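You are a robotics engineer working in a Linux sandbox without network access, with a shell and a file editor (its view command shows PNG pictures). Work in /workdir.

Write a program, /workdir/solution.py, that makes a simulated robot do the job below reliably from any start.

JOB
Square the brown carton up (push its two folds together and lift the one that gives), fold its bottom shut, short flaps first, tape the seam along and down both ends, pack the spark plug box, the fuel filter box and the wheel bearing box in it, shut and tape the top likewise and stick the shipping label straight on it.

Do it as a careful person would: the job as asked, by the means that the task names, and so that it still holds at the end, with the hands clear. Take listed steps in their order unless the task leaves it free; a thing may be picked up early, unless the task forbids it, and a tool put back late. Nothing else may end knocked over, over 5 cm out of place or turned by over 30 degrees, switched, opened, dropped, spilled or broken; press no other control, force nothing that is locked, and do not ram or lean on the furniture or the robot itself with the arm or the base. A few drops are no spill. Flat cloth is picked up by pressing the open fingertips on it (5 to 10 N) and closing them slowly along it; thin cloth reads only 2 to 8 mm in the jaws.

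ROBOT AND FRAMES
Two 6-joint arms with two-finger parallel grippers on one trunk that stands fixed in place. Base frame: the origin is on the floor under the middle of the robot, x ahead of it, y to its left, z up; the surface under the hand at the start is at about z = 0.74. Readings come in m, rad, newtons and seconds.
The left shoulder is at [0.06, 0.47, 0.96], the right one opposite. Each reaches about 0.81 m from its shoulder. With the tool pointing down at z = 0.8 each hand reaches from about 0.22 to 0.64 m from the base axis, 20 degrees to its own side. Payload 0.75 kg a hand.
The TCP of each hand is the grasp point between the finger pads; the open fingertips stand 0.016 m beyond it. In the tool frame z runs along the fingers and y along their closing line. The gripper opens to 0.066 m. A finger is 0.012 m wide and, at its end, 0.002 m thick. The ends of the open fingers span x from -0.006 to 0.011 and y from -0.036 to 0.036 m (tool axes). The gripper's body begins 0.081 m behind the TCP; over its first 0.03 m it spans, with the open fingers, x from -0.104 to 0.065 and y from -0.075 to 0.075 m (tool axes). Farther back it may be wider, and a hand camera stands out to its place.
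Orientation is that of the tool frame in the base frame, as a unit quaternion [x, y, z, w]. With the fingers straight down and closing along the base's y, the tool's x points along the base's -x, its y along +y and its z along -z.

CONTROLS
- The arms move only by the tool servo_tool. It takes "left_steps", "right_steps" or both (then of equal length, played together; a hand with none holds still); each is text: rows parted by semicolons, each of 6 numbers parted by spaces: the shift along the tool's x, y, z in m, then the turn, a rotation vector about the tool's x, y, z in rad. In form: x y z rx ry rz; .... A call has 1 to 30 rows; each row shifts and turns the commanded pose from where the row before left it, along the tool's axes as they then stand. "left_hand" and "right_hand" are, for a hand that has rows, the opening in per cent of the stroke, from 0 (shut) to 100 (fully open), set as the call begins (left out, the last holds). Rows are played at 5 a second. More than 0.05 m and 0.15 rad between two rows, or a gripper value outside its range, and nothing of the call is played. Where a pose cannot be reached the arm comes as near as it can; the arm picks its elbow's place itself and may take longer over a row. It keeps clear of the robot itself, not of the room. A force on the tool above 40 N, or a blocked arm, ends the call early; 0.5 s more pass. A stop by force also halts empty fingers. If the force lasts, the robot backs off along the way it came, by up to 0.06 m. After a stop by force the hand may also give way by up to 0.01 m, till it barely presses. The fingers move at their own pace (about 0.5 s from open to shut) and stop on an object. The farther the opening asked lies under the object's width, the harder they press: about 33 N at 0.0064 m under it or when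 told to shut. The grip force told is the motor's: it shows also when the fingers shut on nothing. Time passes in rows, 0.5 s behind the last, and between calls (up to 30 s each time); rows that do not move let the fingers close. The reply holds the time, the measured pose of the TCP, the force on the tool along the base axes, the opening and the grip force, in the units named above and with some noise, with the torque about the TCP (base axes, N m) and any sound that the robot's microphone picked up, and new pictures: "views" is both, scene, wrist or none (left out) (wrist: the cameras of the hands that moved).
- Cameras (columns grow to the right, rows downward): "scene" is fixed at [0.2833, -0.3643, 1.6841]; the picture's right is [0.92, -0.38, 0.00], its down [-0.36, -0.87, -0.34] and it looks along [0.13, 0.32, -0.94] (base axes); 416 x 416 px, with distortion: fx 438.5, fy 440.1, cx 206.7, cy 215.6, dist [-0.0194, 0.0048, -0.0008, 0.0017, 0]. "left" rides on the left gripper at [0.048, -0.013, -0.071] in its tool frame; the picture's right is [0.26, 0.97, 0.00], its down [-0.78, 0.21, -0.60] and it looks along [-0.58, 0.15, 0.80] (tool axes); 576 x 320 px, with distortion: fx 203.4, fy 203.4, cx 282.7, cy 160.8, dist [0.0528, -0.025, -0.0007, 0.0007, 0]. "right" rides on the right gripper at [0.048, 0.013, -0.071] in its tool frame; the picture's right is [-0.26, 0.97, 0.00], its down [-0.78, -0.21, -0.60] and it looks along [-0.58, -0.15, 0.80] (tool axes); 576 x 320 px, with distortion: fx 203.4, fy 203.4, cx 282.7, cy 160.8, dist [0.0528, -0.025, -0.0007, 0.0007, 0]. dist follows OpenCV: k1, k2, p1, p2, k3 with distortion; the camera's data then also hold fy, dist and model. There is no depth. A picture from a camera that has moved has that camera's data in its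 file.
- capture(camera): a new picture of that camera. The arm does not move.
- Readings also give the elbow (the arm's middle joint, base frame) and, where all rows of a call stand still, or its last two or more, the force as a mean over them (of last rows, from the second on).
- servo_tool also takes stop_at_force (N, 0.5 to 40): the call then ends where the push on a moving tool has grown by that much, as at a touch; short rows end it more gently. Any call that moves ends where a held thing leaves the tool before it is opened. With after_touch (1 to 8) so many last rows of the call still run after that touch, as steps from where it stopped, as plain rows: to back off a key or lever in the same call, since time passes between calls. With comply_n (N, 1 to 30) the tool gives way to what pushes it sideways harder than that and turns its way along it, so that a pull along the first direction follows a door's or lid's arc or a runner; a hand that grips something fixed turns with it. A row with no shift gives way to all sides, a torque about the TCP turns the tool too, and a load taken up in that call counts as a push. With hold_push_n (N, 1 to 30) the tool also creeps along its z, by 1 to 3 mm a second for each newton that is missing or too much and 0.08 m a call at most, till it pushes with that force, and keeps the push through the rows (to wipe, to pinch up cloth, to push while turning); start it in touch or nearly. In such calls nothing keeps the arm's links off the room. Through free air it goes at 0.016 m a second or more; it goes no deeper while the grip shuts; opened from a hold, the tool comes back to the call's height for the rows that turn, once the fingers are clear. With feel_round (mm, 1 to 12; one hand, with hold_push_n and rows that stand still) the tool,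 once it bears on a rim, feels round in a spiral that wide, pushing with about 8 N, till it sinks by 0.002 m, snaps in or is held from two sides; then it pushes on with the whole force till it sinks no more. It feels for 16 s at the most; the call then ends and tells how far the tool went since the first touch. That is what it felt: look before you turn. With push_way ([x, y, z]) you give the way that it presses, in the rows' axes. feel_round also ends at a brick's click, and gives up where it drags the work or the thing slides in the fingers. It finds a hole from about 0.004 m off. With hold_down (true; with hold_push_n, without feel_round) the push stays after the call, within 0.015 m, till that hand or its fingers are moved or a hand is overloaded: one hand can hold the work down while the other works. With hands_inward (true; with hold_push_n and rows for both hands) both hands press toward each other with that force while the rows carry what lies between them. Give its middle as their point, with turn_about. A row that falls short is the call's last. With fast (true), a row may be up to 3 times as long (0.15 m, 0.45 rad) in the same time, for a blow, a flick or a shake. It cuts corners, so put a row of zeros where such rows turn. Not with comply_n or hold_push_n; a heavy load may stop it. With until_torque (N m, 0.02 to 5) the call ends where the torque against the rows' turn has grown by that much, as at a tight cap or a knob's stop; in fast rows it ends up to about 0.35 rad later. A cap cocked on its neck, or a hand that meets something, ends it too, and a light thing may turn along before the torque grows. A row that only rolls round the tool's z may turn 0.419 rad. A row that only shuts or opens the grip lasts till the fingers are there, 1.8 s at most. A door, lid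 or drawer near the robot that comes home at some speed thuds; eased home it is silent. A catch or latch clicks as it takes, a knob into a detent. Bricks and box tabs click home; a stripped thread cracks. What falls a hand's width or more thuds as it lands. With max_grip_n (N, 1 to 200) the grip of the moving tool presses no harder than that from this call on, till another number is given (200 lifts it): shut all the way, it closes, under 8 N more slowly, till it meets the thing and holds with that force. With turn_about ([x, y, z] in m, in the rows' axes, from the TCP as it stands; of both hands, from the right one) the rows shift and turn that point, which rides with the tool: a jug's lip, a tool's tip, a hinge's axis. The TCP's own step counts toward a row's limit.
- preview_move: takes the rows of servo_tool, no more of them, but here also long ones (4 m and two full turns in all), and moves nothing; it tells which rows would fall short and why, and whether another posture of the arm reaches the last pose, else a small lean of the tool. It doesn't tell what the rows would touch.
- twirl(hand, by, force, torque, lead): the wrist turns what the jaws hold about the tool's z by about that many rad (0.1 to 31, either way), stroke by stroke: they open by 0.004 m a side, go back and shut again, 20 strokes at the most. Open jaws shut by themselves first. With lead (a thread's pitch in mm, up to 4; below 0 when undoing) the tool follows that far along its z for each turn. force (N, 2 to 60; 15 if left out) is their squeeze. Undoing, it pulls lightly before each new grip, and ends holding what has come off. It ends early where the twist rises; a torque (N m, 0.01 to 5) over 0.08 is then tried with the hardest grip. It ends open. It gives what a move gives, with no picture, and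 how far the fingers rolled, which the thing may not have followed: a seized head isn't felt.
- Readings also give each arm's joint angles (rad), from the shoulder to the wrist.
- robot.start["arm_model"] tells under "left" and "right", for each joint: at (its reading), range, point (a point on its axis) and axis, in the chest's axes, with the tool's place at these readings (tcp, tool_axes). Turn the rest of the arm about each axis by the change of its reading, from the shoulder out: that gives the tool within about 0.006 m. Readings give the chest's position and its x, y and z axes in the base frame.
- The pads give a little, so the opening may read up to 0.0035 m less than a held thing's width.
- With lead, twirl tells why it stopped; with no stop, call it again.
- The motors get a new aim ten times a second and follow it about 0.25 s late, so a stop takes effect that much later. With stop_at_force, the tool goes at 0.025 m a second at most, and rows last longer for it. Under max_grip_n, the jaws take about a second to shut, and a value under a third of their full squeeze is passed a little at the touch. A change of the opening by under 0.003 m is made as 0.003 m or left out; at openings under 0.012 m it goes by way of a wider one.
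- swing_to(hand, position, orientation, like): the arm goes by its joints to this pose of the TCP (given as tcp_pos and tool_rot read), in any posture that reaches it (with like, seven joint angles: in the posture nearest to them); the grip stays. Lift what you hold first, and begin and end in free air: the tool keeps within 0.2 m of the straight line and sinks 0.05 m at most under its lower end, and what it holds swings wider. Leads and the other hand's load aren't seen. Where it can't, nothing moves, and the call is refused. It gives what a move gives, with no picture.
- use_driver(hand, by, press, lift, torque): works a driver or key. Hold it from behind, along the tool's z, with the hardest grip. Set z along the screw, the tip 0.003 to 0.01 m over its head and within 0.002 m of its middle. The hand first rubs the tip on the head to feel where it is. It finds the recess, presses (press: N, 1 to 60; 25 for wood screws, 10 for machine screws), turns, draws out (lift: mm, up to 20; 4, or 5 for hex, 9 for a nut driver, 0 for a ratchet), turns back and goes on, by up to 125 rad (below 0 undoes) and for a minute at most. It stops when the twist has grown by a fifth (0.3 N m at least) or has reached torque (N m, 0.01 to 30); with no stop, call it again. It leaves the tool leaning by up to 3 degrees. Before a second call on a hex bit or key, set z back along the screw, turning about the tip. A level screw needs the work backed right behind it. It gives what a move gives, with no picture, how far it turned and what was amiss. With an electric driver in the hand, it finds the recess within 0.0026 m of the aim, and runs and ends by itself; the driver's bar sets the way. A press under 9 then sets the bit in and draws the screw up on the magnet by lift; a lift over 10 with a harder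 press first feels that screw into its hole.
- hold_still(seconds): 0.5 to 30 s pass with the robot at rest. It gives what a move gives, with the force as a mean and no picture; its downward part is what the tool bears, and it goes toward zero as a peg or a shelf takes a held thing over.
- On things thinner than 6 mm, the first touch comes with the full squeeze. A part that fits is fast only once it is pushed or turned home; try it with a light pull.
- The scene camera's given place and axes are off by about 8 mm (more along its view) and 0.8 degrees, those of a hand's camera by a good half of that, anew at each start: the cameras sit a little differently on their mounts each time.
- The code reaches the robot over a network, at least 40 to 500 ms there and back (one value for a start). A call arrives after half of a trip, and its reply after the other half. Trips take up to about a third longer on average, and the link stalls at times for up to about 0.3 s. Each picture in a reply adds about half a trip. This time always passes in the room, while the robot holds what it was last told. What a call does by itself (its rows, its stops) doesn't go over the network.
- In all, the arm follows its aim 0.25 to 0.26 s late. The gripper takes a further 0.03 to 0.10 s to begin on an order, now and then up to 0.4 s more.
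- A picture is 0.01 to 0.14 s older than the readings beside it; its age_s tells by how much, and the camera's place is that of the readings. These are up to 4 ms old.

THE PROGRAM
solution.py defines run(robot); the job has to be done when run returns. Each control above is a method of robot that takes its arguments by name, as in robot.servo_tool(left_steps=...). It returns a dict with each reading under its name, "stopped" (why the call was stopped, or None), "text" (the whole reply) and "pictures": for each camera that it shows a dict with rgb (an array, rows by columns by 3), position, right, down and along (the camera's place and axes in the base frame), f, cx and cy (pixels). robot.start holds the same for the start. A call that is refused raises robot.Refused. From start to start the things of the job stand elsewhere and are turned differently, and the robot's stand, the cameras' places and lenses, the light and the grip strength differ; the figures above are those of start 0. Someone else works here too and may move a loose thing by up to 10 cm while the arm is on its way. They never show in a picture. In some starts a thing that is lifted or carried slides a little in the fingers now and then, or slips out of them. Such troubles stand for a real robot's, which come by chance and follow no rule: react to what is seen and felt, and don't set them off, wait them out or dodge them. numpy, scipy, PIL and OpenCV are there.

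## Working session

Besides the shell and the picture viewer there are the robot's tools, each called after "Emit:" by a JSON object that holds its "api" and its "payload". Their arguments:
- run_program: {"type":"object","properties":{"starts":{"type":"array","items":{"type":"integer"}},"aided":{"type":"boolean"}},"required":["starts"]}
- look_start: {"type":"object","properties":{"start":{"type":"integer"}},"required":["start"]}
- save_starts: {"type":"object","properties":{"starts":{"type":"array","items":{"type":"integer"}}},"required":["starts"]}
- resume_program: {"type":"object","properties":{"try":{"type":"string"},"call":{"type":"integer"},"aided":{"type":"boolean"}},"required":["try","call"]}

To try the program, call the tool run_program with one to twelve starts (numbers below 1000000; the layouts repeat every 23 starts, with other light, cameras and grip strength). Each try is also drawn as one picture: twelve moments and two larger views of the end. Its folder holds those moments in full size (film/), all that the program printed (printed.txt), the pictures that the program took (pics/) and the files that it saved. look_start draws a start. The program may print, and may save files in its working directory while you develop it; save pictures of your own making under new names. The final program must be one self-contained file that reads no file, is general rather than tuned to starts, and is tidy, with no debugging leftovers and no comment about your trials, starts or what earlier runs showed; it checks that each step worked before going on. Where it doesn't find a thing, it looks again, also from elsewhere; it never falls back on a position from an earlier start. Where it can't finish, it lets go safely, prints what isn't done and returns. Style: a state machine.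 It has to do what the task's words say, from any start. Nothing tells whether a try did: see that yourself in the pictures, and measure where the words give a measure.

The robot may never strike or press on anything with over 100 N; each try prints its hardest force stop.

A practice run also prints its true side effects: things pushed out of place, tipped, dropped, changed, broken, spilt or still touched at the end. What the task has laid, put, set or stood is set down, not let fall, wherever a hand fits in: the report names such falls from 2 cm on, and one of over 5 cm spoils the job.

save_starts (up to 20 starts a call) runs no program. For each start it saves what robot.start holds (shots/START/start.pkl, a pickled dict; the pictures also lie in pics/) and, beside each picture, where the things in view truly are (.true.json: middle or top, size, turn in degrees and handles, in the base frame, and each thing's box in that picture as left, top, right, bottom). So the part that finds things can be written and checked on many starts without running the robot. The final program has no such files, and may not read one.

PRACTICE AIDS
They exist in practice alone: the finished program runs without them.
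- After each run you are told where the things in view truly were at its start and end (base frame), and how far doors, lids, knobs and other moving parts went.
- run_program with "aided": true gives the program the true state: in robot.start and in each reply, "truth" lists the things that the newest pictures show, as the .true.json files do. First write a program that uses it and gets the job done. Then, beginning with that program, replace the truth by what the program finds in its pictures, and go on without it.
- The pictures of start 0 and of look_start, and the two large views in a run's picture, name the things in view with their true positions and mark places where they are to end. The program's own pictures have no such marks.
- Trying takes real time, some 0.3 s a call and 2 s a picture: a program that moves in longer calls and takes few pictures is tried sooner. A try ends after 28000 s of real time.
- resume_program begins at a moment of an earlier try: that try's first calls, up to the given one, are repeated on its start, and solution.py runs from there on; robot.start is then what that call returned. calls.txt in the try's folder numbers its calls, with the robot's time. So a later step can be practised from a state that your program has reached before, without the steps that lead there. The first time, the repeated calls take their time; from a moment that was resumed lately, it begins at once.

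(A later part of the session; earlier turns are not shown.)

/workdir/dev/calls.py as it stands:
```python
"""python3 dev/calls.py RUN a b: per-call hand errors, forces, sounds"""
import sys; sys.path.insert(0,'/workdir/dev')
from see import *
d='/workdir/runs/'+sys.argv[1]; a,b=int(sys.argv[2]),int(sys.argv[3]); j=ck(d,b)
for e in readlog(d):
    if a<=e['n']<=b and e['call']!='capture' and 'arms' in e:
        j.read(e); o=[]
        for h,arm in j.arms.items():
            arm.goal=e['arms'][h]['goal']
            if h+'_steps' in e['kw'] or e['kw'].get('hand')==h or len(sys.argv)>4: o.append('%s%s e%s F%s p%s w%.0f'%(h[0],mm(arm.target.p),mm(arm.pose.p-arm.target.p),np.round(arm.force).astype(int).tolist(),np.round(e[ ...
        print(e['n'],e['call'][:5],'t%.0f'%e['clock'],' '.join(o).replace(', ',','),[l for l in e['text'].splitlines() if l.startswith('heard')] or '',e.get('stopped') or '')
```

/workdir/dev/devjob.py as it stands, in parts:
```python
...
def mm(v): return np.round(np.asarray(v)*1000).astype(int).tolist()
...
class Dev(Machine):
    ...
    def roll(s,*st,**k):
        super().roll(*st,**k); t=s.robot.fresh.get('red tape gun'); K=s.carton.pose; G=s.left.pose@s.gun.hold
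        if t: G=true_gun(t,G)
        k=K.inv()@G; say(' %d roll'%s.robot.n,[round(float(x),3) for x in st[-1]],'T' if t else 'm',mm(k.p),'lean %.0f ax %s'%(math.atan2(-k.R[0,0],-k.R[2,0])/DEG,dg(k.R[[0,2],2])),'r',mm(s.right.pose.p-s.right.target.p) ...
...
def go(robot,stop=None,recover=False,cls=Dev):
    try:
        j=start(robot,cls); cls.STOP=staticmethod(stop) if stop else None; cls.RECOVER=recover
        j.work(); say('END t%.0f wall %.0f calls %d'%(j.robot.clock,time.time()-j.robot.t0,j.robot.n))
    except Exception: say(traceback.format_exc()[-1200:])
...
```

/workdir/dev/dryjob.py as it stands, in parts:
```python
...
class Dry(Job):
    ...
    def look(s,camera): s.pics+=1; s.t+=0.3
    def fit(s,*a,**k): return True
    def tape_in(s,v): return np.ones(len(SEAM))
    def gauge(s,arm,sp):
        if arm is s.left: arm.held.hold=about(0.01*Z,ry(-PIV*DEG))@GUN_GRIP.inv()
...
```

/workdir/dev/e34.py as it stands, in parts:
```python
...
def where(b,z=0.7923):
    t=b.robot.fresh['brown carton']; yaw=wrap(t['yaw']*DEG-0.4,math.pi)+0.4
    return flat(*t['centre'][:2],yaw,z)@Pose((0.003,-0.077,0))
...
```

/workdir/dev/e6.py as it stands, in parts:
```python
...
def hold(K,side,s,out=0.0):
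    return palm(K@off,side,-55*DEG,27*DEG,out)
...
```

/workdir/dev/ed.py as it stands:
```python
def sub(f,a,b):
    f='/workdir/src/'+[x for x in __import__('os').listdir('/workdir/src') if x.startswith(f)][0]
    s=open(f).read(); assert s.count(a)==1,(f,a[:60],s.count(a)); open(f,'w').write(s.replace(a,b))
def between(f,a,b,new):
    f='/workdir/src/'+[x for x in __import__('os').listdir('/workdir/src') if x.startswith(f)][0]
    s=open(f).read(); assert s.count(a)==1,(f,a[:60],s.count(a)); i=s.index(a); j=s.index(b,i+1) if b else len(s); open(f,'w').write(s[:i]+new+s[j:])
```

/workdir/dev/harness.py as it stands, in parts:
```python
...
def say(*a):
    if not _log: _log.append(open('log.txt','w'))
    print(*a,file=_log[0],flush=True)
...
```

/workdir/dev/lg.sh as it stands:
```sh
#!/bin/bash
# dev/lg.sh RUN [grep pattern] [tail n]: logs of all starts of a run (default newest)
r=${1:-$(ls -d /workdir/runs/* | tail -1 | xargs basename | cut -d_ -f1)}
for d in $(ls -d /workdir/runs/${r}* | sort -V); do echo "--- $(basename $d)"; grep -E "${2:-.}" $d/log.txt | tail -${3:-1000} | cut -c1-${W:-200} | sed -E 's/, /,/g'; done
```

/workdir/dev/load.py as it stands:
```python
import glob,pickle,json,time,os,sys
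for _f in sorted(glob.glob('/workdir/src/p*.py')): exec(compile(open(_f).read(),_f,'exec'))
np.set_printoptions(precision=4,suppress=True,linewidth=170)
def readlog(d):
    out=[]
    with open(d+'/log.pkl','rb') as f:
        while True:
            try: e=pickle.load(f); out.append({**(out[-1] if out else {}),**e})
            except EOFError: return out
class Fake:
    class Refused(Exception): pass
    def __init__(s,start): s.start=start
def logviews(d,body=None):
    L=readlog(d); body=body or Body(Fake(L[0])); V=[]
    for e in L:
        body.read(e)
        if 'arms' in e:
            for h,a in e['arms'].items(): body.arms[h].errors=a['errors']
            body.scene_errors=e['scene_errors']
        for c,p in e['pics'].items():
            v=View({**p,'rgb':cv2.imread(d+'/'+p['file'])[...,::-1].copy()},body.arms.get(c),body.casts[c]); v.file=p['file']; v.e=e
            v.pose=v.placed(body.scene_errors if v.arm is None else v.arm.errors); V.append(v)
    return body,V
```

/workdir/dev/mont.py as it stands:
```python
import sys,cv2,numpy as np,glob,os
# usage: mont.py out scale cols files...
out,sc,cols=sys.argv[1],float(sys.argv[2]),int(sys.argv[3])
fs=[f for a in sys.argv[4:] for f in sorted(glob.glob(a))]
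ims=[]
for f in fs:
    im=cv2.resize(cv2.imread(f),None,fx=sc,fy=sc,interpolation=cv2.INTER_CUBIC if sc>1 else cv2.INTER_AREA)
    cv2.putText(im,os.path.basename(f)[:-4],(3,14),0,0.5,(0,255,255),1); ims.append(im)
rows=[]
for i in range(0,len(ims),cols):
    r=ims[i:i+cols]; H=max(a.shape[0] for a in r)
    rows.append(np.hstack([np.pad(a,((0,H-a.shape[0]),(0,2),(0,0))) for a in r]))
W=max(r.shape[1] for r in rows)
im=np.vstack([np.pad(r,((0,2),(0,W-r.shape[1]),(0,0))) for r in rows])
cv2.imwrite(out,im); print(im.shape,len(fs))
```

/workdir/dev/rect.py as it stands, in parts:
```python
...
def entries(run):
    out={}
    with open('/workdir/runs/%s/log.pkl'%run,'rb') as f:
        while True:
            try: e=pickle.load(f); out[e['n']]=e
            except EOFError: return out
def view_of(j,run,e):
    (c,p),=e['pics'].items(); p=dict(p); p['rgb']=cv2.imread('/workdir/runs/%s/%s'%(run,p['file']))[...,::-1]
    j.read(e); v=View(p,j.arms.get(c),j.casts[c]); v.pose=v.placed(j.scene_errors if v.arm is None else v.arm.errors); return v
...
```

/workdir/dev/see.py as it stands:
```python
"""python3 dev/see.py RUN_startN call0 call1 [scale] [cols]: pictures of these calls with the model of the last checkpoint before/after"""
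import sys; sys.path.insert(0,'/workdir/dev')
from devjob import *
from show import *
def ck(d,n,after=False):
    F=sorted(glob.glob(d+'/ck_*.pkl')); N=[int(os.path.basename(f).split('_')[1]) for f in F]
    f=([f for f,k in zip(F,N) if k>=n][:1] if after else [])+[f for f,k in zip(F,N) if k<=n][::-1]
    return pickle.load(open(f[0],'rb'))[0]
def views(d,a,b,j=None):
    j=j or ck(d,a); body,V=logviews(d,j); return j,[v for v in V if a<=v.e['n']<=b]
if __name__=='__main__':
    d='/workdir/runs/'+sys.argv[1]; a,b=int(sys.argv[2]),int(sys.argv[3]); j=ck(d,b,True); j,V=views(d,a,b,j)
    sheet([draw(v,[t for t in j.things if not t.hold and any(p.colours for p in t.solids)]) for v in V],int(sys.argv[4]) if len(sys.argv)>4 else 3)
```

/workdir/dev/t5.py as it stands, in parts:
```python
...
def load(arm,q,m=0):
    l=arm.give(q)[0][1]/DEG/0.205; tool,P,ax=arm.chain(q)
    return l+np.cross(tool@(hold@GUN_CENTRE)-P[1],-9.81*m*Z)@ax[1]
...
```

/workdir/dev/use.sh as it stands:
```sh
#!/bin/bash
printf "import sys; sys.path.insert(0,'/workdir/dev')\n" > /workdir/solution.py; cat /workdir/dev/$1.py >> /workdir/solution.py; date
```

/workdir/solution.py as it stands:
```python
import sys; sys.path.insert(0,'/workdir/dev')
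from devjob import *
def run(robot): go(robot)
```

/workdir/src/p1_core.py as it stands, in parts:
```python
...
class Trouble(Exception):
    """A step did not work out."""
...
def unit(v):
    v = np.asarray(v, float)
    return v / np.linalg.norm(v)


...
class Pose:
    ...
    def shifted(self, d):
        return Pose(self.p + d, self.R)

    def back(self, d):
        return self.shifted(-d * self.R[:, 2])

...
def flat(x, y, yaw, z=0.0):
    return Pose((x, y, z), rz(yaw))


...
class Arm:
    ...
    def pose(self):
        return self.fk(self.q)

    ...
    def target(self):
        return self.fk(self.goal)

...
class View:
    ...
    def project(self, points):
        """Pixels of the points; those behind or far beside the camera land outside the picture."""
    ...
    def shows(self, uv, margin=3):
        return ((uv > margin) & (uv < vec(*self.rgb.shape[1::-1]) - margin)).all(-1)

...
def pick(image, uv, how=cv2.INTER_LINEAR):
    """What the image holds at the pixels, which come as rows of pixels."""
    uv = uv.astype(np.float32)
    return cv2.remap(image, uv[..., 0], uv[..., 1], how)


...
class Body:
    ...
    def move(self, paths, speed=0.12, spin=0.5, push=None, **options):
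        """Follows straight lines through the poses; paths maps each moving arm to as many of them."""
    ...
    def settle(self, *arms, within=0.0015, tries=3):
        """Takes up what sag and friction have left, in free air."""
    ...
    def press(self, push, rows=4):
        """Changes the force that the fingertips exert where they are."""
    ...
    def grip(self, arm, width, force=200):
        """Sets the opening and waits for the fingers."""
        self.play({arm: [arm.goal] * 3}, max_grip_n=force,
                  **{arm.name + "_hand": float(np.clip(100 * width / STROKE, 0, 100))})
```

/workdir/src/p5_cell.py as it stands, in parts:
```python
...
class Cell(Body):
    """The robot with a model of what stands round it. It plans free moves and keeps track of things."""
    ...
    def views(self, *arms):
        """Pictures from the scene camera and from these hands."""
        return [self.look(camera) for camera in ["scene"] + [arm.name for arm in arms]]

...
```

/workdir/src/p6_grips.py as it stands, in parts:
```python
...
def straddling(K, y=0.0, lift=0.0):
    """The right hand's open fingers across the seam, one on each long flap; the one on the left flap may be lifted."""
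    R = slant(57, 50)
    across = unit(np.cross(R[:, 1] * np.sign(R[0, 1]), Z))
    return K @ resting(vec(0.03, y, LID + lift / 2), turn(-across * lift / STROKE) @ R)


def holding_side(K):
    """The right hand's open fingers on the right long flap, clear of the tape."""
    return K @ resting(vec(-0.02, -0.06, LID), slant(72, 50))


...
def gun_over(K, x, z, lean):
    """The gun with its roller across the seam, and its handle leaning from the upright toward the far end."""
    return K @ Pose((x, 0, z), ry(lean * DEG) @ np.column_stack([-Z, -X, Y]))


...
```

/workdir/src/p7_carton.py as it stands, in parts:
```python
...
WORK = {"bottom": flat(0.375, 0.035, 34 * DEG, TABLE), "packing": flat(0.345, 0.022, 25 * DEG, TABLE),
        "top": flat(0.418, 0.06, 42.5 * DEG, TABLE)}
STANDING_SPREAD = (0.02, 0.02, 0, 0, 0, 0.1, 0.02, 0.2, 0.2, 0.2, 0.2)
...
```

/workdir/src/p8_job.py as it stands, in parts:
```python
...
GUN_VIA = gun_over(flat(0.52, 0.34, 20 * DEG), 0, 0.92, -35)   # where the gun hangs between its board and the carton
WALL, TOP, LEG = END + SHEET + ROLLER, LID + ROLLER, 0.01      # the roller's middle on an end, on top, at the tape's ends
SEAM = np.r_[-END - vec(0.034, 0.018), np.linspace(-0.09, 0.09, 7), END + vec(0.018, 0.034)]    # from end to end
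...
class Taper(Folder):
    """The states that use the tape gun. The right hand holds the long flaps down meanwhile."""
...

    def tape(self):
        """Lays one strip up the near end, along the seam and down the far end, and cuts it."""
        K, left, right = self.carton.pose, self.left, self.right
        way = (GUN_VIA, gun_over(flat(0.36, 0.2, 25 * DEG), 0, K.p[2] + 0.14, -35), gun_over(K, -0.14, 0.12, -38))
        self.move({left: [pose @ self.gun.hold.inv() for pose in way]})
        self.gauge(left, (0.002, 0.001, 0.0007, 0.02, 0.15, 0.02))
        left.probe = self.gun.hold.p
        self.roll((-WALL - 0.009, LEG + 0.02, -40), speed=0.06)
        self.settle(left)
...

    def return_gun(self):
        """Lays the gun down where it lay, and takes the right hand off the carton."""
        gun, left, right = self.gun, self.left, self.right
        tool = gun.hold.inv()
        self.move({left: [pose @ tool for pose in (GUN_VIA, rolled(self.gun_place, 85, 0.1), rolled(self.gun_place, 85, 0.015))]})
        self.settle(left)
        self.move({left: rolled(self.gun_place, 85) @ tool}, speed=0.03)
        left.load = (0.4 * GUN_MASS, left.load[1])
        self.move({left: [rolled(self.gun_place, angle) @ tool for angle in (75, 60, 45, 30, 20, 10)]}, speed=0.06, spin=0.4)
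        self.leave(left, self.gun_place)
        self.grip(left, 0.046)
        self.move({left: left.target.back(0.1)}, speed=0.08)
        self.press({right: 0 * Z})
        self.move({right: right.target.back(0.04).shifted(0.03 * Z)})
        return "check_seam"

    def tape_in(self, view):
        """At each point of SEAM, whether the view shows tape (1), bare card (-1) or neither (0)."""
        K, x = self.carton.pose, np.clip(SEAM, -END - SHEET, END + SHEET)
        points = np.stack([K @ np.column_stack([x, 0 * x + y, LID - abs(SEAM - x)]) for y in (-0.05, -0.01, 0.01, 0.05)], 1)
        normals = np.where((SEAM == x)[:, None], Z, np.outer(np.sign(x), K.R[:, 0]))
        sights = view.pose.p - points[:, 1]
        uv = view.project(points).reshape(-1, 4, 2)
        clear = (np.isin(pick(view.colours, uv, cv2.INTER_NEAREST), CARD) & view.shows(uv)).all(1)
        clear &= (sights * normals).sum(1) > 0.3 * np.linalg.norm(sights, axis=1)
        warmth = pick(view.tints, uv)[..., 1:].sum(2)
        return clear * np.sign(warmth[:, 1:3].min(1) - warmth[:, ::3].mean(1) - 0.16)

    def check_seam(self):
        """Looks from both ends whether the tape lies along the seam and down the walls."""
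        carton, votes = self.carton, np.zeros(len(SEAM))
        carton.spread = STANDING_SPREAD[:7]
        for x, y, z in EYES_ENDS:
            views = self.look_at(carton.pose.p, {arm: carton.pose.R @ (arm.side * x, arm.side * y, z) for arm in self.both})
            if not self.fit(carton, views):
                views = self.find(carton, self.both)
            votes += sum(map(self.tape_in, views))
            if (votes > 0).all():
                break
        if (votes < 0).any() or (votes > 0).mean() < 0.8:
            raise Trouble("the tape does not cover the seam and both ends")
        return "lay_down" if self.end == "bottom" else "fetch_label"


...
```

```bash
cd /workdir/dev; python3 - <<'E'
from ed import *
between('p8','    def tape(self):','    def return_gun','''    def hold_down(self, pose):
        """Shifts the right hand's hold on the carton's top, while the roller keeps the carton down."""
        right = self.right
        self.press({right: 0 * Z}, 3)
        self.move({right: [right.target.back(0.03).shifted(0.01 * Z), pose.back(0.03).shifted(0.005 * Z)]})
        self.move({right: pose}, speed=0.04)
        self.press({right: -20 * Z})

    def tape(self):
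        """Lays one strip up the near end, along the seam and down the far end, and cuts it.

        On the ends the handle leans far over, so that the push on the roller does not pry the fingers open.
        """
        K, left = self.carton.pose, self.left
        way = (GUN_VIA, gun_over(flat(0.36, 0.2, 25 * DEG), 0, K.p[2] + 0.14, -35), gun_over(K, -0.14, 0.12, -42))
        self.move({left: [pose @ self.gun.hold.inv() for pose in way]})
        self.gauge(left, (0.002, 0.001, 0.0007, 0.02, 0.15, 0.02))
        left.probe = self.gun.hold.p
        self.roll((-WALL - 0.009, 0.04, -46), speed=0.06)
        self.settle(left)
        self.heard = []
        self.roll((-WALL, 0.019, -46), speed=0.015)
        for push in (4.5, 6, 8):
            self.roll(*[(-WALL, 0.019, -46, push)] * 3)
            if "rip" in self.heard:
                break
        else:
            raise Trouble("the tape did not stick to the near end")
        self.roll((-WALL, 0.025, -48, push, 1), (-WALL, 0.05, -52, push, 1), speed=0.025)
        self.roll((-WALL, 0.062, -48, 2, 1), (-0.123, 0.074, -34, 0.5, 1), (-0.104, 0.072, -12, 1.5, 0), speed=0.025)
        self.roll((-0.104, TOP, -8, 1.5, -1), (-0.102, TOP, -8, 1.5, -5), (-0.099, TOP, -8, 1.5, -10), speed=0.01)
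        self.roll((-0.085, TOP, -8, 1, -10))
        self.hold_down(holding_side(K))
        self.roll((0, TOP, -8, 1, -10), (0.06, TOP, 0, 1, -9), (0.1, TOP, 20, 1, -7))
        self.hold_down(straddling(K @ Pose(-0.06 * X)))
        self.roll((0.104, TOP, 20, 1, -6), (0.125, 0.064, 25, 1, 0), (0.1335, 0.052, 35, 0, -1), (0.1335, 0.044, 60, 0, -1),
                  (0.13, 0.038, 86, 0, -0.5), (WALL, 0.038, 86), (WALL, 0.038, 86, -6.5, 0), speed=0.02)
        self.roll((WALL, 0.033, 86, -6.5, -1), (WALL, 0.008, 86, -6.5, -1), speed=0.02)
        self.heard = []
        for lean in range(48, 17, -6):
            self.roll((WALL, 0.016, lean, -2.5, 0))
            if "snap" in self.heard:
                break
        self.roll((WALL + 0.025, 0.02, lean + 5))
        self.roll((0.17, 0.09, 35), speed=0.1)
        return "return_gun"

''')
sub('p8','''WALL, TOP, LEG = END + SHEET + ROLLER, LID + ROLLER, 0.01      # the roller's middle on an end, on top, at the tape's ends''','''WALL, TOP = END + SHEET + ROLLER, LID + ROLLER                 # the roller's middle on an end and on top''')
between('p8','''        K, x = self.carton.pose, np.clip(SEAM''','    def check_seam','''        K, x = self.carton.pose, np.clip(SEAM, -END - SHEET, END + SHEET)
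        across = np.r_[np.linspace(-0.012, 0.012, 10), np.linspace(0.044, 0.062, 5), np.linspace(-0.062, -0.044, 5)]
        points = np.stack([K @ np.column_stack([x, 0 * x + y, LID - abs(SEAM - x)]) for y in across], 1)
        normals = np.where((SEAM == x)[:, None], Z, np.outer(np.sign(x), K.R[:, 0]))
        sights = view.pose.p - points[:, 0]
        uv = view.project(points).reshape(len(SEAM), -1, 2)
        clear = (np.isin(pick(view.colours, uv, cv2.INTER_NEAREST), CARD) & view.shows(uv)).mean(1) > 0.85
        clear &= (sights * normals).sum(1) > 0.3 * np.linalg.norm(sights, axis=1)
        redness = pick(view.tints, uv)[..., 1].reshape(len(SEAM), 4, 5).mean(2)
        return clear * np.sign(redness[:, :2].min(1) - redness[:, 2:].mean(1) - 0.035)

''')
sub('p7','"top": flat(0.418, 0.06, 42.5 * DEG, TABLE)','"top": flat(0.423, 0.064, 42.5 * DEG, TABLE)')
E
cd ..; python3 - <<'E'
import sys; sys.path.insert(0,'/workdir/dev')
from rect import *
for run,c in (('099_start3',206),('099_start11',256),('099_start15',421),('098_start0',524)):
    j,n=pickle.load(open(glob.glob('/workdir/runs/%s/ck_*check_seam*'%run)[0],'rb')); E=entries(run)
    V=[view_of(j,run,E[k]) for k in (c-2,c-1,c)]
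    j.carton.spread=STANDING_SPREAD[:7]; j.state='take_stock'
    if '15' in run: j.carton.pose=flat(.353,.041,44*DEG,.865)
    Cell.fit(j,j.carton,V)
    import harness; harness._log.append(sys.stdout)
    for v in V[1:]: j.tape_in(v)
    print(Taper.tape_in(j,V[0]))
E
python3 dev/dryjob.py 0 6 | grep -E "TROUBLE|tape|: t"; dev/lg.sh 099_start7 "==|fit|exp|TROU" 14;  dev/lg.sh 099_start8 "==|fit|exp|TROU" 14
```

```text
  tape l ...######## legs ['#####################-----------']
  tape r ..#######.. legs []
[-0. -0.  1.  1.  1.  1.  1.  1.  1.  0.  0.]
  tape l ..#######-# legs ['..------###.....................']
  tape r --######... legs ['.##-------------#########-------']
[-0. -0.  1.  1.  1.  1.  1.  1.  1.  0.  0.]
  tape l ..#######.. legs ['####............................']
  tape r #########.. legs ['#######################---#.....']
[-0.  0. -0. -1. -1. -1. -1. -0.  1.  0.  0.]
  tape l ..######### legs ['##############################..']
  tape r #########.. legs ['###################-------......']
[0. 0. 0. 0. 1. 1. 1. 1. 1. 0. 0.]
0: t760 p122 d0 nip0; 6: t757 p122 d0 nip0; 
fetch_gunb l:room 6(0); l:board -3(6@31); l:tape gu 7(0@21); l:table -4(6@31)
tapeb l:q4 9(6); :apart 14(0@74)
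return_gunb l:board 6(6@98); l:room 4(0); l:tape gu -5(6@100)
fetch_gunt l:room 6(0); l:board -3(6@31); l:tape gu 7(0@21); l:table -4(6@31)
tapet :apart 14(0@74); r:bend 37(0)
return_gunt l:board 6(6@98); l:room 4(0); l:tape gu -5(6@100)
--- 099_start7
== take_stock bottom call 0 t0
== make_room bottom call 44 t70
 53 fit flat c ok v3 0.73/157 d3,1.7 [475,29,740] h8.3 TRUE [465,98,742] y-84
 64 fit flat c ok v3 0.85/218 d12,13.8 [477,34,740] h-1.2 TRUE [480,101,742] y-92
== make_room bottom call 65 t117
== square bottom call 65 t117
 73 fit flat c ok v3 0.73/209 d3,0.1 [479,34,740] h-1.1 TRUE [480,101,742] y-92
 81 exp the fold was not lifte: l[-1,2,-3] F[-7,28,9] r[-1,4,3] F[5,-19,-5]
 82 exp the carton did not ope: l[-6,-8,-2] F[11,-4,-5] r[-9,14,4] F[-1,-1,-6]
TROUBLE square bottom call 82 the carton did not open between the hands ['p7_carton.py",line 132,in square','p1_core.py",line 470,in expect']
--- 099_start8
== take_stock bottom call 0 t0
== make_room bottom call 44 t69
== square bottom call 44 t69
 53 fit flat c ok v3 0.79/175 d3,0.0 [443,7,740] h-7.2 TRUE [451,76,742] y-98
 70 fit carton NO v3 0.20/725 d19,7.6 [420,21,847] h3.5 [-16,0,0,0,0] TRUE [425,40,817] h89.5 s9.9  rise0/-80
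 70 fit carton NO v3 0.26/750 d17,8.5 [420,18,840] h4.5 [-36,0,0,0,0] TRUE [425,40,817] h89.5 s9.9  rise0/-80
 74 fit carton NO v3 0.25/651 d18,8.3 [420,22,847] h3.3 [-10,0,0,0,0] TRUE [425,40,817] h89.5 s9.9  rise0/-80
 74 fit carton NO v3 0.26/651 d10,7.9 [420,22,847] h3.4 [-10,0,0,0,0] TRUE [425,40,817] h89.5 s9.9  rise0/-80
 78 fit carton NO v3 0.21/789 d17,1.7 [416,42,840] h-0.5 [-13,0,0,0,0] TRUE [425,40,817] h89.5 s9.9  rise0/-80
 78 fit carton NO v3 0.22/801 d20,3.2 [417,42,840] h-0.3 [-13,0,0,0,0] TRUE [425,40,817] h89.5 s9.9  rise0/-80
TROUBLE square bottom call 78 the carton was not found ['p7_carton.py",line 138,in square','p5_cell.py",line 167,in find']
```

```bash
cd /workdir/dev; python3 - <<'E'
from ed import *
between('p8','''        clear = (np.isin(pick''','    def check_seam','''        _, red, yellow = np.moveaxis(pick(view.tints, uv).reshape(len(SEAM), 4, 5, 3).mean(2), 2, 0)
        clear = view.shows(uv).all(1) & (yellow > 0.12).all(1)
        clear &= (sights * normals).sum(1) > 0.3 * np.linalg.norm(sights, axis=1)
        return clear * np.sign(red[:, :2].min(1) - red[:, 2:].mean(1) - 0.035)

''')
sub('p8','votes += sum(map(self.tape_in, views))','votes += sum(map(self.tape_in, views[1:]))')
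E
cd ..; for s in 8 1 3 13; do echo $s; python3 dev/calls.py 099_start$s 60 67; done;  python3 dev/calls.py 099_start7 76 82; ls runs/099_start8/film; python3 dev/mont.py v/a.png 0.8 4 runs/099_start8/film/0[7-9]* runs/099_start8/film/1* runs/099_start7/film/1*
```

```text
8
60 servo t103 l[466,194,758] e[2,3,-2] F[0,27,11] p[-3,-22,-9] w66 r[420,-177,763] e[1,2,1] F[0,-21,-6] p[3,22,0] w66  
61 servo t105 l[466,194,758] e[1,3,-3] F[0,25,11] p[-3,-22,-9] w66 r[420,-177,772] e[1,2,1] F[-3,-21,-6] p[3,22,0] w66  
62 servo t108 l[467,198,758] e[1,1,-2] F[12,1,-4] p[-1,-7,-5] w66 r[422,-159,830] e[0,1,1] F[-3,-8,-7] p[1,7,0] w66  
63 servo t111 l[456,185,796] e[-2,1,-4] F[11,-3,-8] p[0,-3,0] w66 r[425,-142,868] e[0,1,3] F[-7,-9,-1] p[0,3,0] w66  
64 servo t116 l[430,67,904] e[2,4,-1] F[-12,18,6] p[0,-3,0] w66 r[430,-102,903] e[3,-5,2] F[9,1,4] p[0,3,0] w66  
65 servo t122 l[430,123,965] e[1,-1,-1] F[5,-4,-3] p[0,-1,0] w66 r[430,-69,762] e[0,1,0] F[-8,-6,5] p[0,1,0] w66  
66 servo t125 l[430,213,995] e[-1,-1,-2] F[10,-6,0] p[0,-1,0] w66 r[430,-129,912] e[-2,1,-1] F[-1,-1,-5] p[0,1,0] w66  
67 servo t126 l[361,225,1030] e[1,-2,-1] F[9,-4,2] p[0,-1,0] w66 r[353,-148,1031] e[0,2,-1] F[7,7,2] p[0,1,0] w66  
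1
60 servo t97 l[399,178,758] e[2,5,-2] F[-8,10,7] p[0,0,-4] w66 r[381,-196,763] e[0,-1,1] F[-8,-8,2] p[0,0,0] w66  
61 servo t99 l[399,178,758] e[2,3,-2] F[-3,31,5] p[-1,-22,-9] w66 r[381,-196,763] e[1,-1,1] F[-4,-28,-6] p[1,22,0] w66  
62 servo t101 l[399,178,758] e[2,2,-2] F[-5,30,5] p[-1,-22,-9] w66 r[381,-196,772] e[0,-2,-1] F[0,-26,-6] p[1,22,0] w66  
63 servo t104 l[399,181,758] e[1,1,-2] F[10,0,-4] p[0,-7,-5] w66 r[382,-178,830] e[2,-1,1] F[-2,-10,-5] p[0,7,0] w66  
64 servo t107 l[406,173,796] e[-2,2,-3] F[6,-1,-7] p[0,-3,0] w66 r[395,-156,868] e[1,-2,0] F[-10,-13,1] p[0,3,0] w66  
65 servo t111 l[430,67,904] e[2,5,-1] F[-9,16,5] p[0,-3,0] w66 r[430,-102,903] e[4,-5,3] F[11,1,3] p[0,3,0] w66  
66 servo t117 l[430,123,965] e[2,-2,9] F[2,-1,0] p[0,-1,0] w66 r[430,-69,762] e[3,-4,0] F[-7,-8,5] p[0,1,0] w66  
67 servo t120 l[430,213,995] e[0,0,0] F[10,-5,0] p[0,-1,0] w66 r[430,-129,912] e[-1,0,0] F[-1,0,-7] p[0,1,0] w66  
3
60 servo t92 l[359,194,758] e[-1,0,-1] F[-6,25,1] p[5,-21,-9] w66 r[439,-172,772] e[1,0,2] F[11,-20,-4] p[-5,21,0] w66  
61 servo t94 l[358,197,758] e[-1,-1,-2] F[6,0,-3] p[1,-7,-5] w66 r[435,-154,830] e[-2,1,2] F[1,-7,-5] p[-1,7,0] w66  
62 servo t98 l[379,185,796] e[-2,0,-3] F[-2,1,-8] p[0,-3,0] w66 r[432,-139,868] e[-1,0,1] F[3,-1,-4] p[0,3,0] w66  
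63 servo t102 l[430,67,904] e[1,4,0] F[-9,13,2] p[0,-3,0] w66 r[430,-102,903] e[1,-5,-2] F[12,3,-2] p[0,3,0] w66  
64 servo t107 l[430,123,965] e[-1,-3,8] F[-1,0,-2] p[0,-1,0] w66 r[430,-69,762] e[0,-3,-1] F[-6,-8,4] p[0,1,0] w66  
65 servo t110 l[430,213,995] e[-1,-2,-2] F[11,-5,0] p[0,-1,0] w66 r[430,-129,912] e[-2,1,-2] F[-1,1,-6] p[0,1,0] w66  
66 servo t112 l[360,224,1031] e[-1,-2,-1] F[9,-4,2] p[0,-1,0] w66 r[354,-148,1031] e[-2,2,-2] F[8,7,1] p[0,1,0] w66  
13
60 servo t109 l[448,208,758] e[0,3,-2] F[-9,7,5] p[0,0,-4] w66 r[416,-166,763] e[0,1,1] F[-8,-9,2] p[0,0,0] w66  
61 servo t110 l[448,208,758] e[0,3,-2] F[-8,32,11] p[-2,-22,-9] w66 r[416,-166,763] e[1,1,2] F[-3,-27,-7] p[2,22,0] w66  
62 servo t112 l[448,208,758] e[0,3,-2] F[-8,30,11] p[-2,-22,-9] w66 r[416,-166,772] e[1,1,2] F[2,-22,-4] p[2,22,0] w66  
63 servo t115 l[449,211,758] e[-2,1,-2] F[12,2,-5] p[-1,-7,-5] w66 r[418,-147,830] e[1,2,5] F[-2,-8,-4] p[1,7,0] w66  
64 servo t119 l[443,195,796] e[-1,1,-2] F[11,-1,-6] p[0,-3,0] w66 r[422,-133,868] e[0,2,5] F[-3,-5,-4] p[0,3,0] w66  
65 servo t124 l[430,67,904] e[2,4,-1] F[-10,17,4] p[0,-3,0] w66 r[430,-102,903] e[4,-5,4] F[9,-1,0] p[0,3,0] w66  
66 servo t129 l[430,123,965] e[-1,-1,9] F[-2,0,0] p[0,-1,0] w66 r[430,-69,762] e[3,-1,1] F[-5,-7,6] p[0,1,0] w66  
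67 servo t132 l[430,213,995] e[-2,-1,-1] F[11,-5,1] p[0,-1,0] w66 r[430,-129,912] e[0,3,3] F[-1,0,-6] p[0,1,0] w66  
76 servo t130 l[483,232,771] e[0,0,1] F[12,-4,-4] p[0,0,0] w66  
77 servo t131 l[483,230,758] e[-4,1,-2] F[-6,4,4] p[0,0,0] w66 r[475,-160,763] e[0,-1,1] F[-10,-8,3] p[0,0,0] w66  
78 servo t133 l[483,230,758] e[-3,1,-3] F[2,0,9] p[0,0,-7] w66  
79 servo t134 l[483,222,758] e[-1,6,-2] F[-10,8,6] p[0,0,-4] w66 r[475,-152,763] e[-1,0,1] F[-12,-9,2] p[0,0,0] w66  
80 servo t136 l[483,222,758] e[-1,1,-2] F[-8,28,9] p[0,-22,-9] w66 r[475,-152,763] e[0,3,3] F[0,-22,-6] p[0,22,0] w66  
81 servo t138 l[483,222,758] e[-1,2,-3] F[-7,28,9] p[0,-22,-9] w66 r[475,-152,772] e[-1,4,3] F[5,-19,-5] p[0,22,0] w66  
82 servo t141 l[483,226,758] e[-6,-8,-2] F[11,-4,-5] p[0,-7,-5] w66 r[476,-134,830] e[-9,14,4] F[-1,-1,-6] p[0,7,0] w66  
00_0s.png
01_10s.png
02_22s.png
03_39s.png
04_51s.png
05_63s.png
06_87s.png
07_92s.png
08_103s.png
09_127s.png
10_138s.png
11_142s.png
(644, 2056, 3) 7
```

View /workdir/v/a.png

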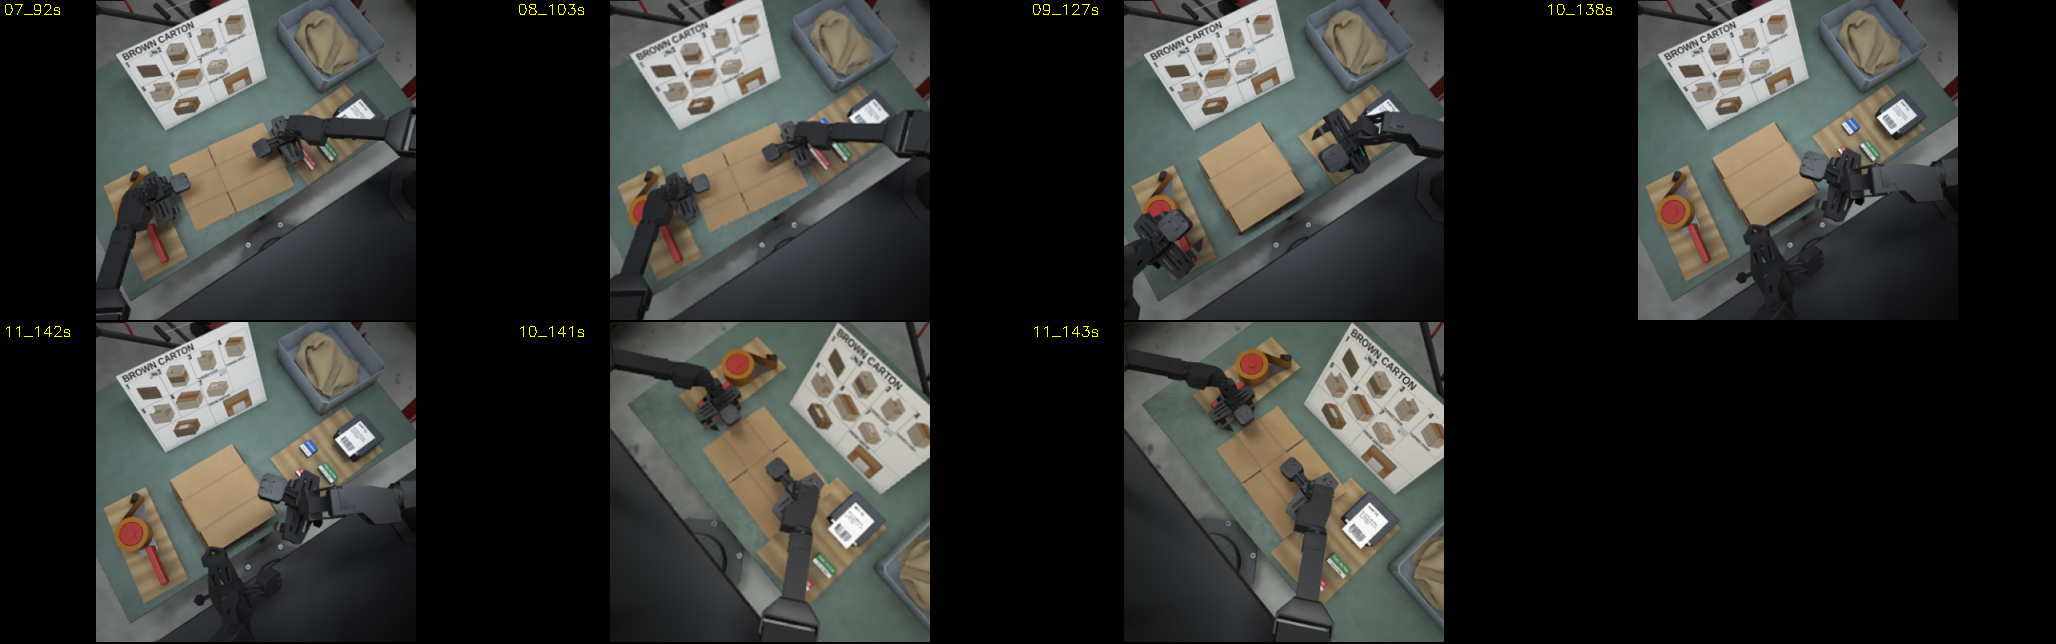

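```bash
cd /workdir; cat > dev/f9.py <<'E'
from devjob import *
def corners(T):
    g=lambda n:T.get(('brown carton '+n).strip())
    W={n:vec(*g(n)['centre']) for n in ('','back wall','left wall','right wall') if g(n)}
    if len(W)<3: return 'walls %d'%len(W)
    for a,b,c,d in (('','back wall','left wall','right wall'),('left wall','right wall','','back wall')):
        for a,b in ((a,b),(b,a)):
            if a not in W: W[a]=W[c]+W[d]-W[b]
    c=np.mean(list(W.values()),0); x=W['left wall']-W['right wall']; y=W['']-W['back wall']
    f=lambda p:mm(p[1:]-(0,TABLE))
    return 'Lfold%s crease%s Rfold%s rise%.0f open%.0f'%(f(c+x/2+y/2),f(c-x/2+y/2),f(c-x/2-y/2),math.atan2(x[2],x[1])/DEG,180-math.acos(unit(x)@unit(-y))/DEG)
class T(Dev):
    def follow(s,arms,grip,stations,**o):
        if grip.__name__!='forks_on_folds' or stations[0][1]<29: return super().follow(arms,grip,stations,**o)
        for i in range(1,len(stations),3):
            Cell.follow(s,arms,grip,stations[i:i+3],**o); e=' '.join('%s%s F%s'%(a.name[0],mm((a.pose@vec(-0.002,0,TIP))[1:]-(0,TABLE)),np.round(a.force[1:]).astype(int).tolist()) for a in s.both)
            s.look('scene'); say(' %d'%s.robot.n,[round(float(x)) for x in stations[i:i+3][-1][1:3]],e,corners(s.robot.fresh))
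def run(robot): go(robot,cls=T,stop=lambda s:s.state=='stand_up')
E
dev/use.sh f9
```

```text
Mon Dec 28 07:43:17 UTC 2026
```

Emit:
{"api": "resume_program", "payload": {"try": "099_start8", "call": 44, "aided": true}}

```text
start 8: the program ran to its end; ended at 128 s after 46 calls; force stops 0; side effects: none; picture: runs/100_start8/film.png
truly, at the start (base frame, m): spark plug box middle [0.349, -0.247, 0.759], turned -176.0 degrees; brown carton inside top [0.407, 0.082, 0.818], turned -98.0 degrees; fuel filter box middle [0.329, -0.324, 0.763], turned -176.0 degrees; wheel bearing box middle [0.439, -0.322, 0.758], turned -176.0 degrees; shipping label middle [0.372, -0.451, 0.821], turned -176.0 degrees; brown carton front bottom flap middle [0.363, 0.088, 0.742], turned to 0.0 degrees (shut 90.0, open 0.0); brown carton back bottom flap middle [0.343, -0.061, 0.751], turned to 0.0 degrees (shut 90.0, open 0.0); brown carton left bottom flap middle [0.371, 0.122, 0.748], turned to 0.0 degrees (shut 90.0, open 0.0); brown carton back wall middle [0.431, -0.072, 0.751], turned to 178.0 degrees (shut 90.0, open 0.0); brown carton left wall middle [0.455, 0.111, 0.748], turned to 2.0 degrees (shut 90.0, open 0.0); brown carton right bottom flap middle [0.342, -0.096, 0.744], turned to -0.0 degrees (shut 90.0, open 0.0); spares board middle [0.387, -0.37, 0.743], turned -176.0 degrees; brown carton right wall middle [0.426, -0.107, 0.744], turned to 2.0 degrees (shut 90.0, open 0.0); label feeder middle [0.374, -0.477, 0.783], turned -176.0 degrees; brown carton front top flap middle [0.539, 0.064, 0.742], turned to 0.0 degrees (shut 90.0, open 0.0); brown carton back top flap middle [0.519, -0.084, 0.751], turned to 0.0 degrees (shut 90.0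, open 0.0)
truly, at the end (base frame, m): brown carton middle [0.432, 0.117, 0.849], turned -92.0 degrees; fuel filter box middle [0.329, -0.324, 0.763], turned -176.0 degrees; shipping label middle [0.372, -0.451, 0.821], turned -176.0 degrees; brown carton left bottom flap middle [0.345, 0.071, 0.958], turned to 0.0 degrees (shut 90.0, open 0.0); brown carton left wall middle [0.43, 0.069, 0.958], turned to 75.1 degrees (shut 90.0, open 0.0); brown carton front bottom flap middle [0.343, 0.12, 0.849], turned to 0.3 degrees (shut 90.0, open 0.0); brown carton back bottom flap middle [0.338, -0.034, 0.85], turned to 0.0 degrees (shut 90.0, open 0.0); brown carton back wall middle [0.427, -0.036, 0.85], turned to 104.9 degrees (shut 90.0, open 0.0); brown carton left top flap middle [0.515, 0.066, 0.958], turned to 0.0 degrees (shut 90.0, open 0.0); brown carton front top flap middle [0.52, 0.114, 0.849], turned to 0.1 degrees (shut 90.0, open 0.0); brown carton back top flap middle [0.516, -0.039, 0.85], turned to 0.0 degrees (shut 90.0, open 0.0); red tape gun middle [0.463, 0.329, 0.775], turned -4.0 degrees; tape gun board middle [0.464, 0.328, 0.743], turned -94.0 degrees; brown carton right bottom flap middle [0.343, 0.015, 0.742], turned to 0.5 degrees (shut 90.0, open 0.0); brown carton right wall middle [0.428, 0.012, 0.742], turned to 75.1 degrees (shut 90.0, open 0.0); spares board middle [0.387, -0.37, 0.743], turned -176.0 degrees
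truly, parts that move: brown carton front bottom flap turns from 90 (shut) to 0 (open) degrees: 0 at the start, 0 to 0.3 on the way, 0.3 at the end; brown carton back bottom flap turns from 90 (shut) to 0 (open) degrees: 0 at the start, 0 to 0 on the way, 0 at the end; brown carton left bottom flap turns from 90 (shut) to 0 (open) degrees: 0 at the start, 0 to 0 on the way, 0 at the end; brown carton back wall turns from 90 (shut) to 0 (open) degrees: 178 at the start, 45 to 178 on the way, 104.9 at the end; brown carton left wall turns from 90 (shut) to 0 (open) degrees: 2 at the start, 2 to 135 on the way, 75.1 at the end; brown carton right bottom flap turns from 90 (shut) to 0 (open) degrees: -0 at the start, -0 to 0.5 on the way, 0.5 at the end; brown carton right wall turns from 90 (shut) to 0 (open) degrees: 2 at the start, 2 to 135 on the way, 75.1 at the end; brown carton front top flap turns from 90 (shut) to 0 (open) degrees: 0 at the start, 0 to 0.1 on the way, 0.1 at the end
```

```bash
cd /workdir; dev/lg.sh 100
```

```text
--- 100_start8
RESUMED (np.float64(0.0),'099_start8','ck_044_square.pkl')
== square bottom call 44 t69
 53 fit flat c ok v3 0.78/189 d3,0.3 [442,6,740] h-6.8 TRUE [451,76,742] y-98
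 65 [45,4] l[183,11] F[-4,-8] r[-148,99] F[-4,-6] Lfold[180,13] crease[-42,1] Rfold[-154,102] rise3 open45
 67 [60,11] l[177,38] F[-3,-7] r[-138,117] F[-9,-2] Lfold[174,41] crease[-46,3] Rfold[-145,119] rise10 open59
 69 [90,22] l[132,78] F[-2,-6] r[-130,142] F[-4,-6] Lfold[130,82] crease[-79,2] Rfold[-137,144] rise21 open89
 71 [115,35] l[92,122] F[2,-7] r[-114,150] F[-2,-5] Lfold[90,127] crease[-96,2] Rfold[-122,152] rise34 open114
 73 [130,41] l[73,142] F[-4,-5] r[-98,152] F[-9,0] Lfold[71,144] crease[-99,1] Rfold[-104,154] rise40 open128
 75 [140,45] l[56,156] F[16,5] r[-99,152] F[2,3] Lfold[54,159] crease[-103,2] Rfold[-107,154] rise45 open133
 75 exp the carton did not ope: l[2,3,-1] F[-10,16,5] r[4,-5,3] F[11,2,3]
 77 [134,55] l[51,173] F[1,-7] r[-104,149] F[5,2] Lfold[48,178] crease[-87,0] Rfold[-112,151] rise53 open133
 79 [124,63] l[63,189] F[0,-7] r[-105,139] F[-4,18] Lfold[60,192] crease[-53,0] Rfold[-112,141] rise59 open127
 81 [112,70] l[83,206] F[1,-2] r[-106,98] F[-7,11] Lfold[82,209] crease[3,0] Rfold[-113,100] rise69 open110
 83 [100,78] l[99,217] F[2,0] r[-87,48] F[-9,5] Lfold[98,220] crease[50,1] Rfold[-94,51] rise78 open97
 85 [88,85] l[110,222] F[-2,0] r[-60,12] F[-9,4] Lfold[108,224] crease[88,2] Rfold[-64,14] rise85 open90
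 85 exp the carton did not ope: l[0,-4,9] F[2,-2,0] r[2,-3,1] F[-7,-9,4]
 90 fit carton ok v3 0.55/686 d7,1.7 [428,44,849] h-1.1 [-15,0,0,0,0] TRUE [429,41,850] h-1.9 s14.4  rise75/-0
STOP before stand_up bottom call 90 t127
END t127 wall 79 calls 90
```

```bash
cd /workdir; dev/lg.sh 099_start1 "==|fit|exp|TROU" 40 | awk '/start11/{exit} 1' | tail -28; python3 dev/calls.py 099_start1 76 86 | cut -c1-150;  dev/lg.sh 099_start15 "==" 70 | awk '{printf "%s@%s ",$2,$5}'
```

```text
--- 099_start1
== take_stock bottom call 0 t0
== make_room bottom call 44 t66
== square bottom call 44 t66
 53 fit flat c ok v3 0.72/194 d1,0.1 [390,-11,740] h-2.7 TRUE [390,65,742] y-93
 66 exp the carton did not ope: l[2,-2,9] F[2,-1,0] r[3,-4,0] F[-7,-8,5]
 71 fit carton ok v3 0.58/779 d10,2.2 [428,46,850] h-1.8 [-14,0,0,0,0] TRUE [426,47,850] h-1.9 s14.9  rise75/-0
== stand_up bottom call 72 t124
 81 fit carton ok v3 0.57/429 d2,0.3 [428,46,848] h-1.6 [-14,0,0,0,0] TRUE [426,47,850] h-1.9 s14.9  rise75/-0
 93 fit carton ok v3 0.74/736 d2,1.5 [374,36,865] h35.5 [-2,-1,0,4,2] TRUE [373,38,866] h34.6 s1.5 
== place bottom call 94 t162
== splay bottom call 94 t162
 103 fit carton ok v3 0.60/456 d1,0.3 [374,37,865] h35.7 [-3,1,1,3,0] TRUE [373,38,866] h34.6 s1.5 
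 108 exp a flap does not give: l[0,-1,3] F[7,-10,4] r[-4,4,2] F[7,11,4]
 115 fit carton ok v3 0.74/776 d4,0.7 [376,33,865] h36.4 [-4,-1,0,-19,-21] TRUE [374,35,866] h35.4 s2.8 Bb-21 Fb-22
== place bottom call 116 t193
 125 fit carton ok v3 0.69/458 d2,0.4 [375,32,865] h36.1 [-4,0,-1,-21,-20] TRUE [374,35,866] h35.4 s2.8 Bb-21 Fb-22
 137 fit carton ok v3 0.74/810 d5,1.4 [378,39,865] h35.4 [-6,-1,0,-19,-22] TRUE [377,40,866] h35.0 s6.2 Bb-21 Fb-22
== place bottom call 138 t232
 145 fit carton ok v3 0.71/443 d2,0.0 [377,37,865] h35.4 [-7,0,-2,-20,-20] TRUE [377,40,866] h35.0 s6.2 Bb-21 Fb-22
 149 exp the carton slipped fro: l[7,5,0] F[-5,9,-9] r[-6,2,-4] F[17,-6,-8]
 157 fit carton ok v3 0.73/816 d7,1.0 [379,40,865] h35.0 [-9,-2,1,-19,-22] TRUE [376,40,866] h35.2 s10.1 Bb-21 Fb-22
== place bottom call 158 t267
 164 fit carton ok v3 0.75/429 d3,0.4 [377,38,865] h35.4 [-10,0,-2,-20,-20] TRUE [376,40,866] h35.2 s10.1 Bb-21 Fb-22
 166 exp the carton is not betw: l[7,3,1] F[-7,16,-2] r[-6,2,0] F[13,-9,0]
 168 exp the carton slipped fro: l[7,7,-1] F[-7,15,-2] r[-10,5,-5] F[15,-5,-8]
TROUBLE place bottom call 168 the carton slipped from between the hands ['p7_carton.py",line 187,in place','p7_carton.py",line 172,in carry','p1_core.py",line 470,in expect']
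76 servo t131 l[426,177,890] e[2,0,1] F[-3,0,-6] p[0,-1,0] w66 r[416,-126,890] e[0,0,0] F[-8,-3,4] p[0,1,0] w0  
77 servo t132 l[426,177,890] e[1,1,2] F[6,-3,-6] p[0,-1,0] w66  
78 servo t133 l[426,177,890] e[-2,1,-2] F[0,-1,4] p[0,-1,0] w66  
82 servo t139 l[424,120,855] e[-1,1,-2] F[-5,4,4] p[0,0,0] w66 r[419,-68,855] e[1,-1,0] F[-7,-7,6] p[0,0,0] w0  
83 servo t140 l[424,120,855] e[1,1,-1] F[-3,17,1] p[0,-14,0] w66 r[419,-68,855] e[0,1,0] F[-3,-18,-1] p[0,14,0] w0  
84 servo t142 l[424,120,870] e[0,1,-2] F[6,9,-8] p[0,-14,0] w66 r[419,-68,870] e[-1,2,-3] F[6,-7,-12] p[0,14,0] w0  
85 servo t146 l[430,120,900] e[1,0,0] F[-9,16,3] p[0,-14,0] w66 r[430,-70,900] e[-2,2,0] F[-12,-19,3] p[0,14,0] w0  
86 servo t149 l[323,114,884] e[3,3,-1] F[-1,7,-8] p[8,-12,0] w66 r[423,-46,884] e[-2,2,-1] F[-3,-18,3] p[-8,12,0] w0  
099_start15@ take_stock@0 make_room@44 make_room@65 make_room@85 make_room@104 make_room@125 make_room@146 make_room@164 make_room@183 make_room@203 square@203 stand_up@228 place@254 splay@254 place@272 fold_short@272 fold_long@296 place@324 place@345 fold_long@345 fetch_gun@362 tape@376 return_gun@403 check_seam@413 
```

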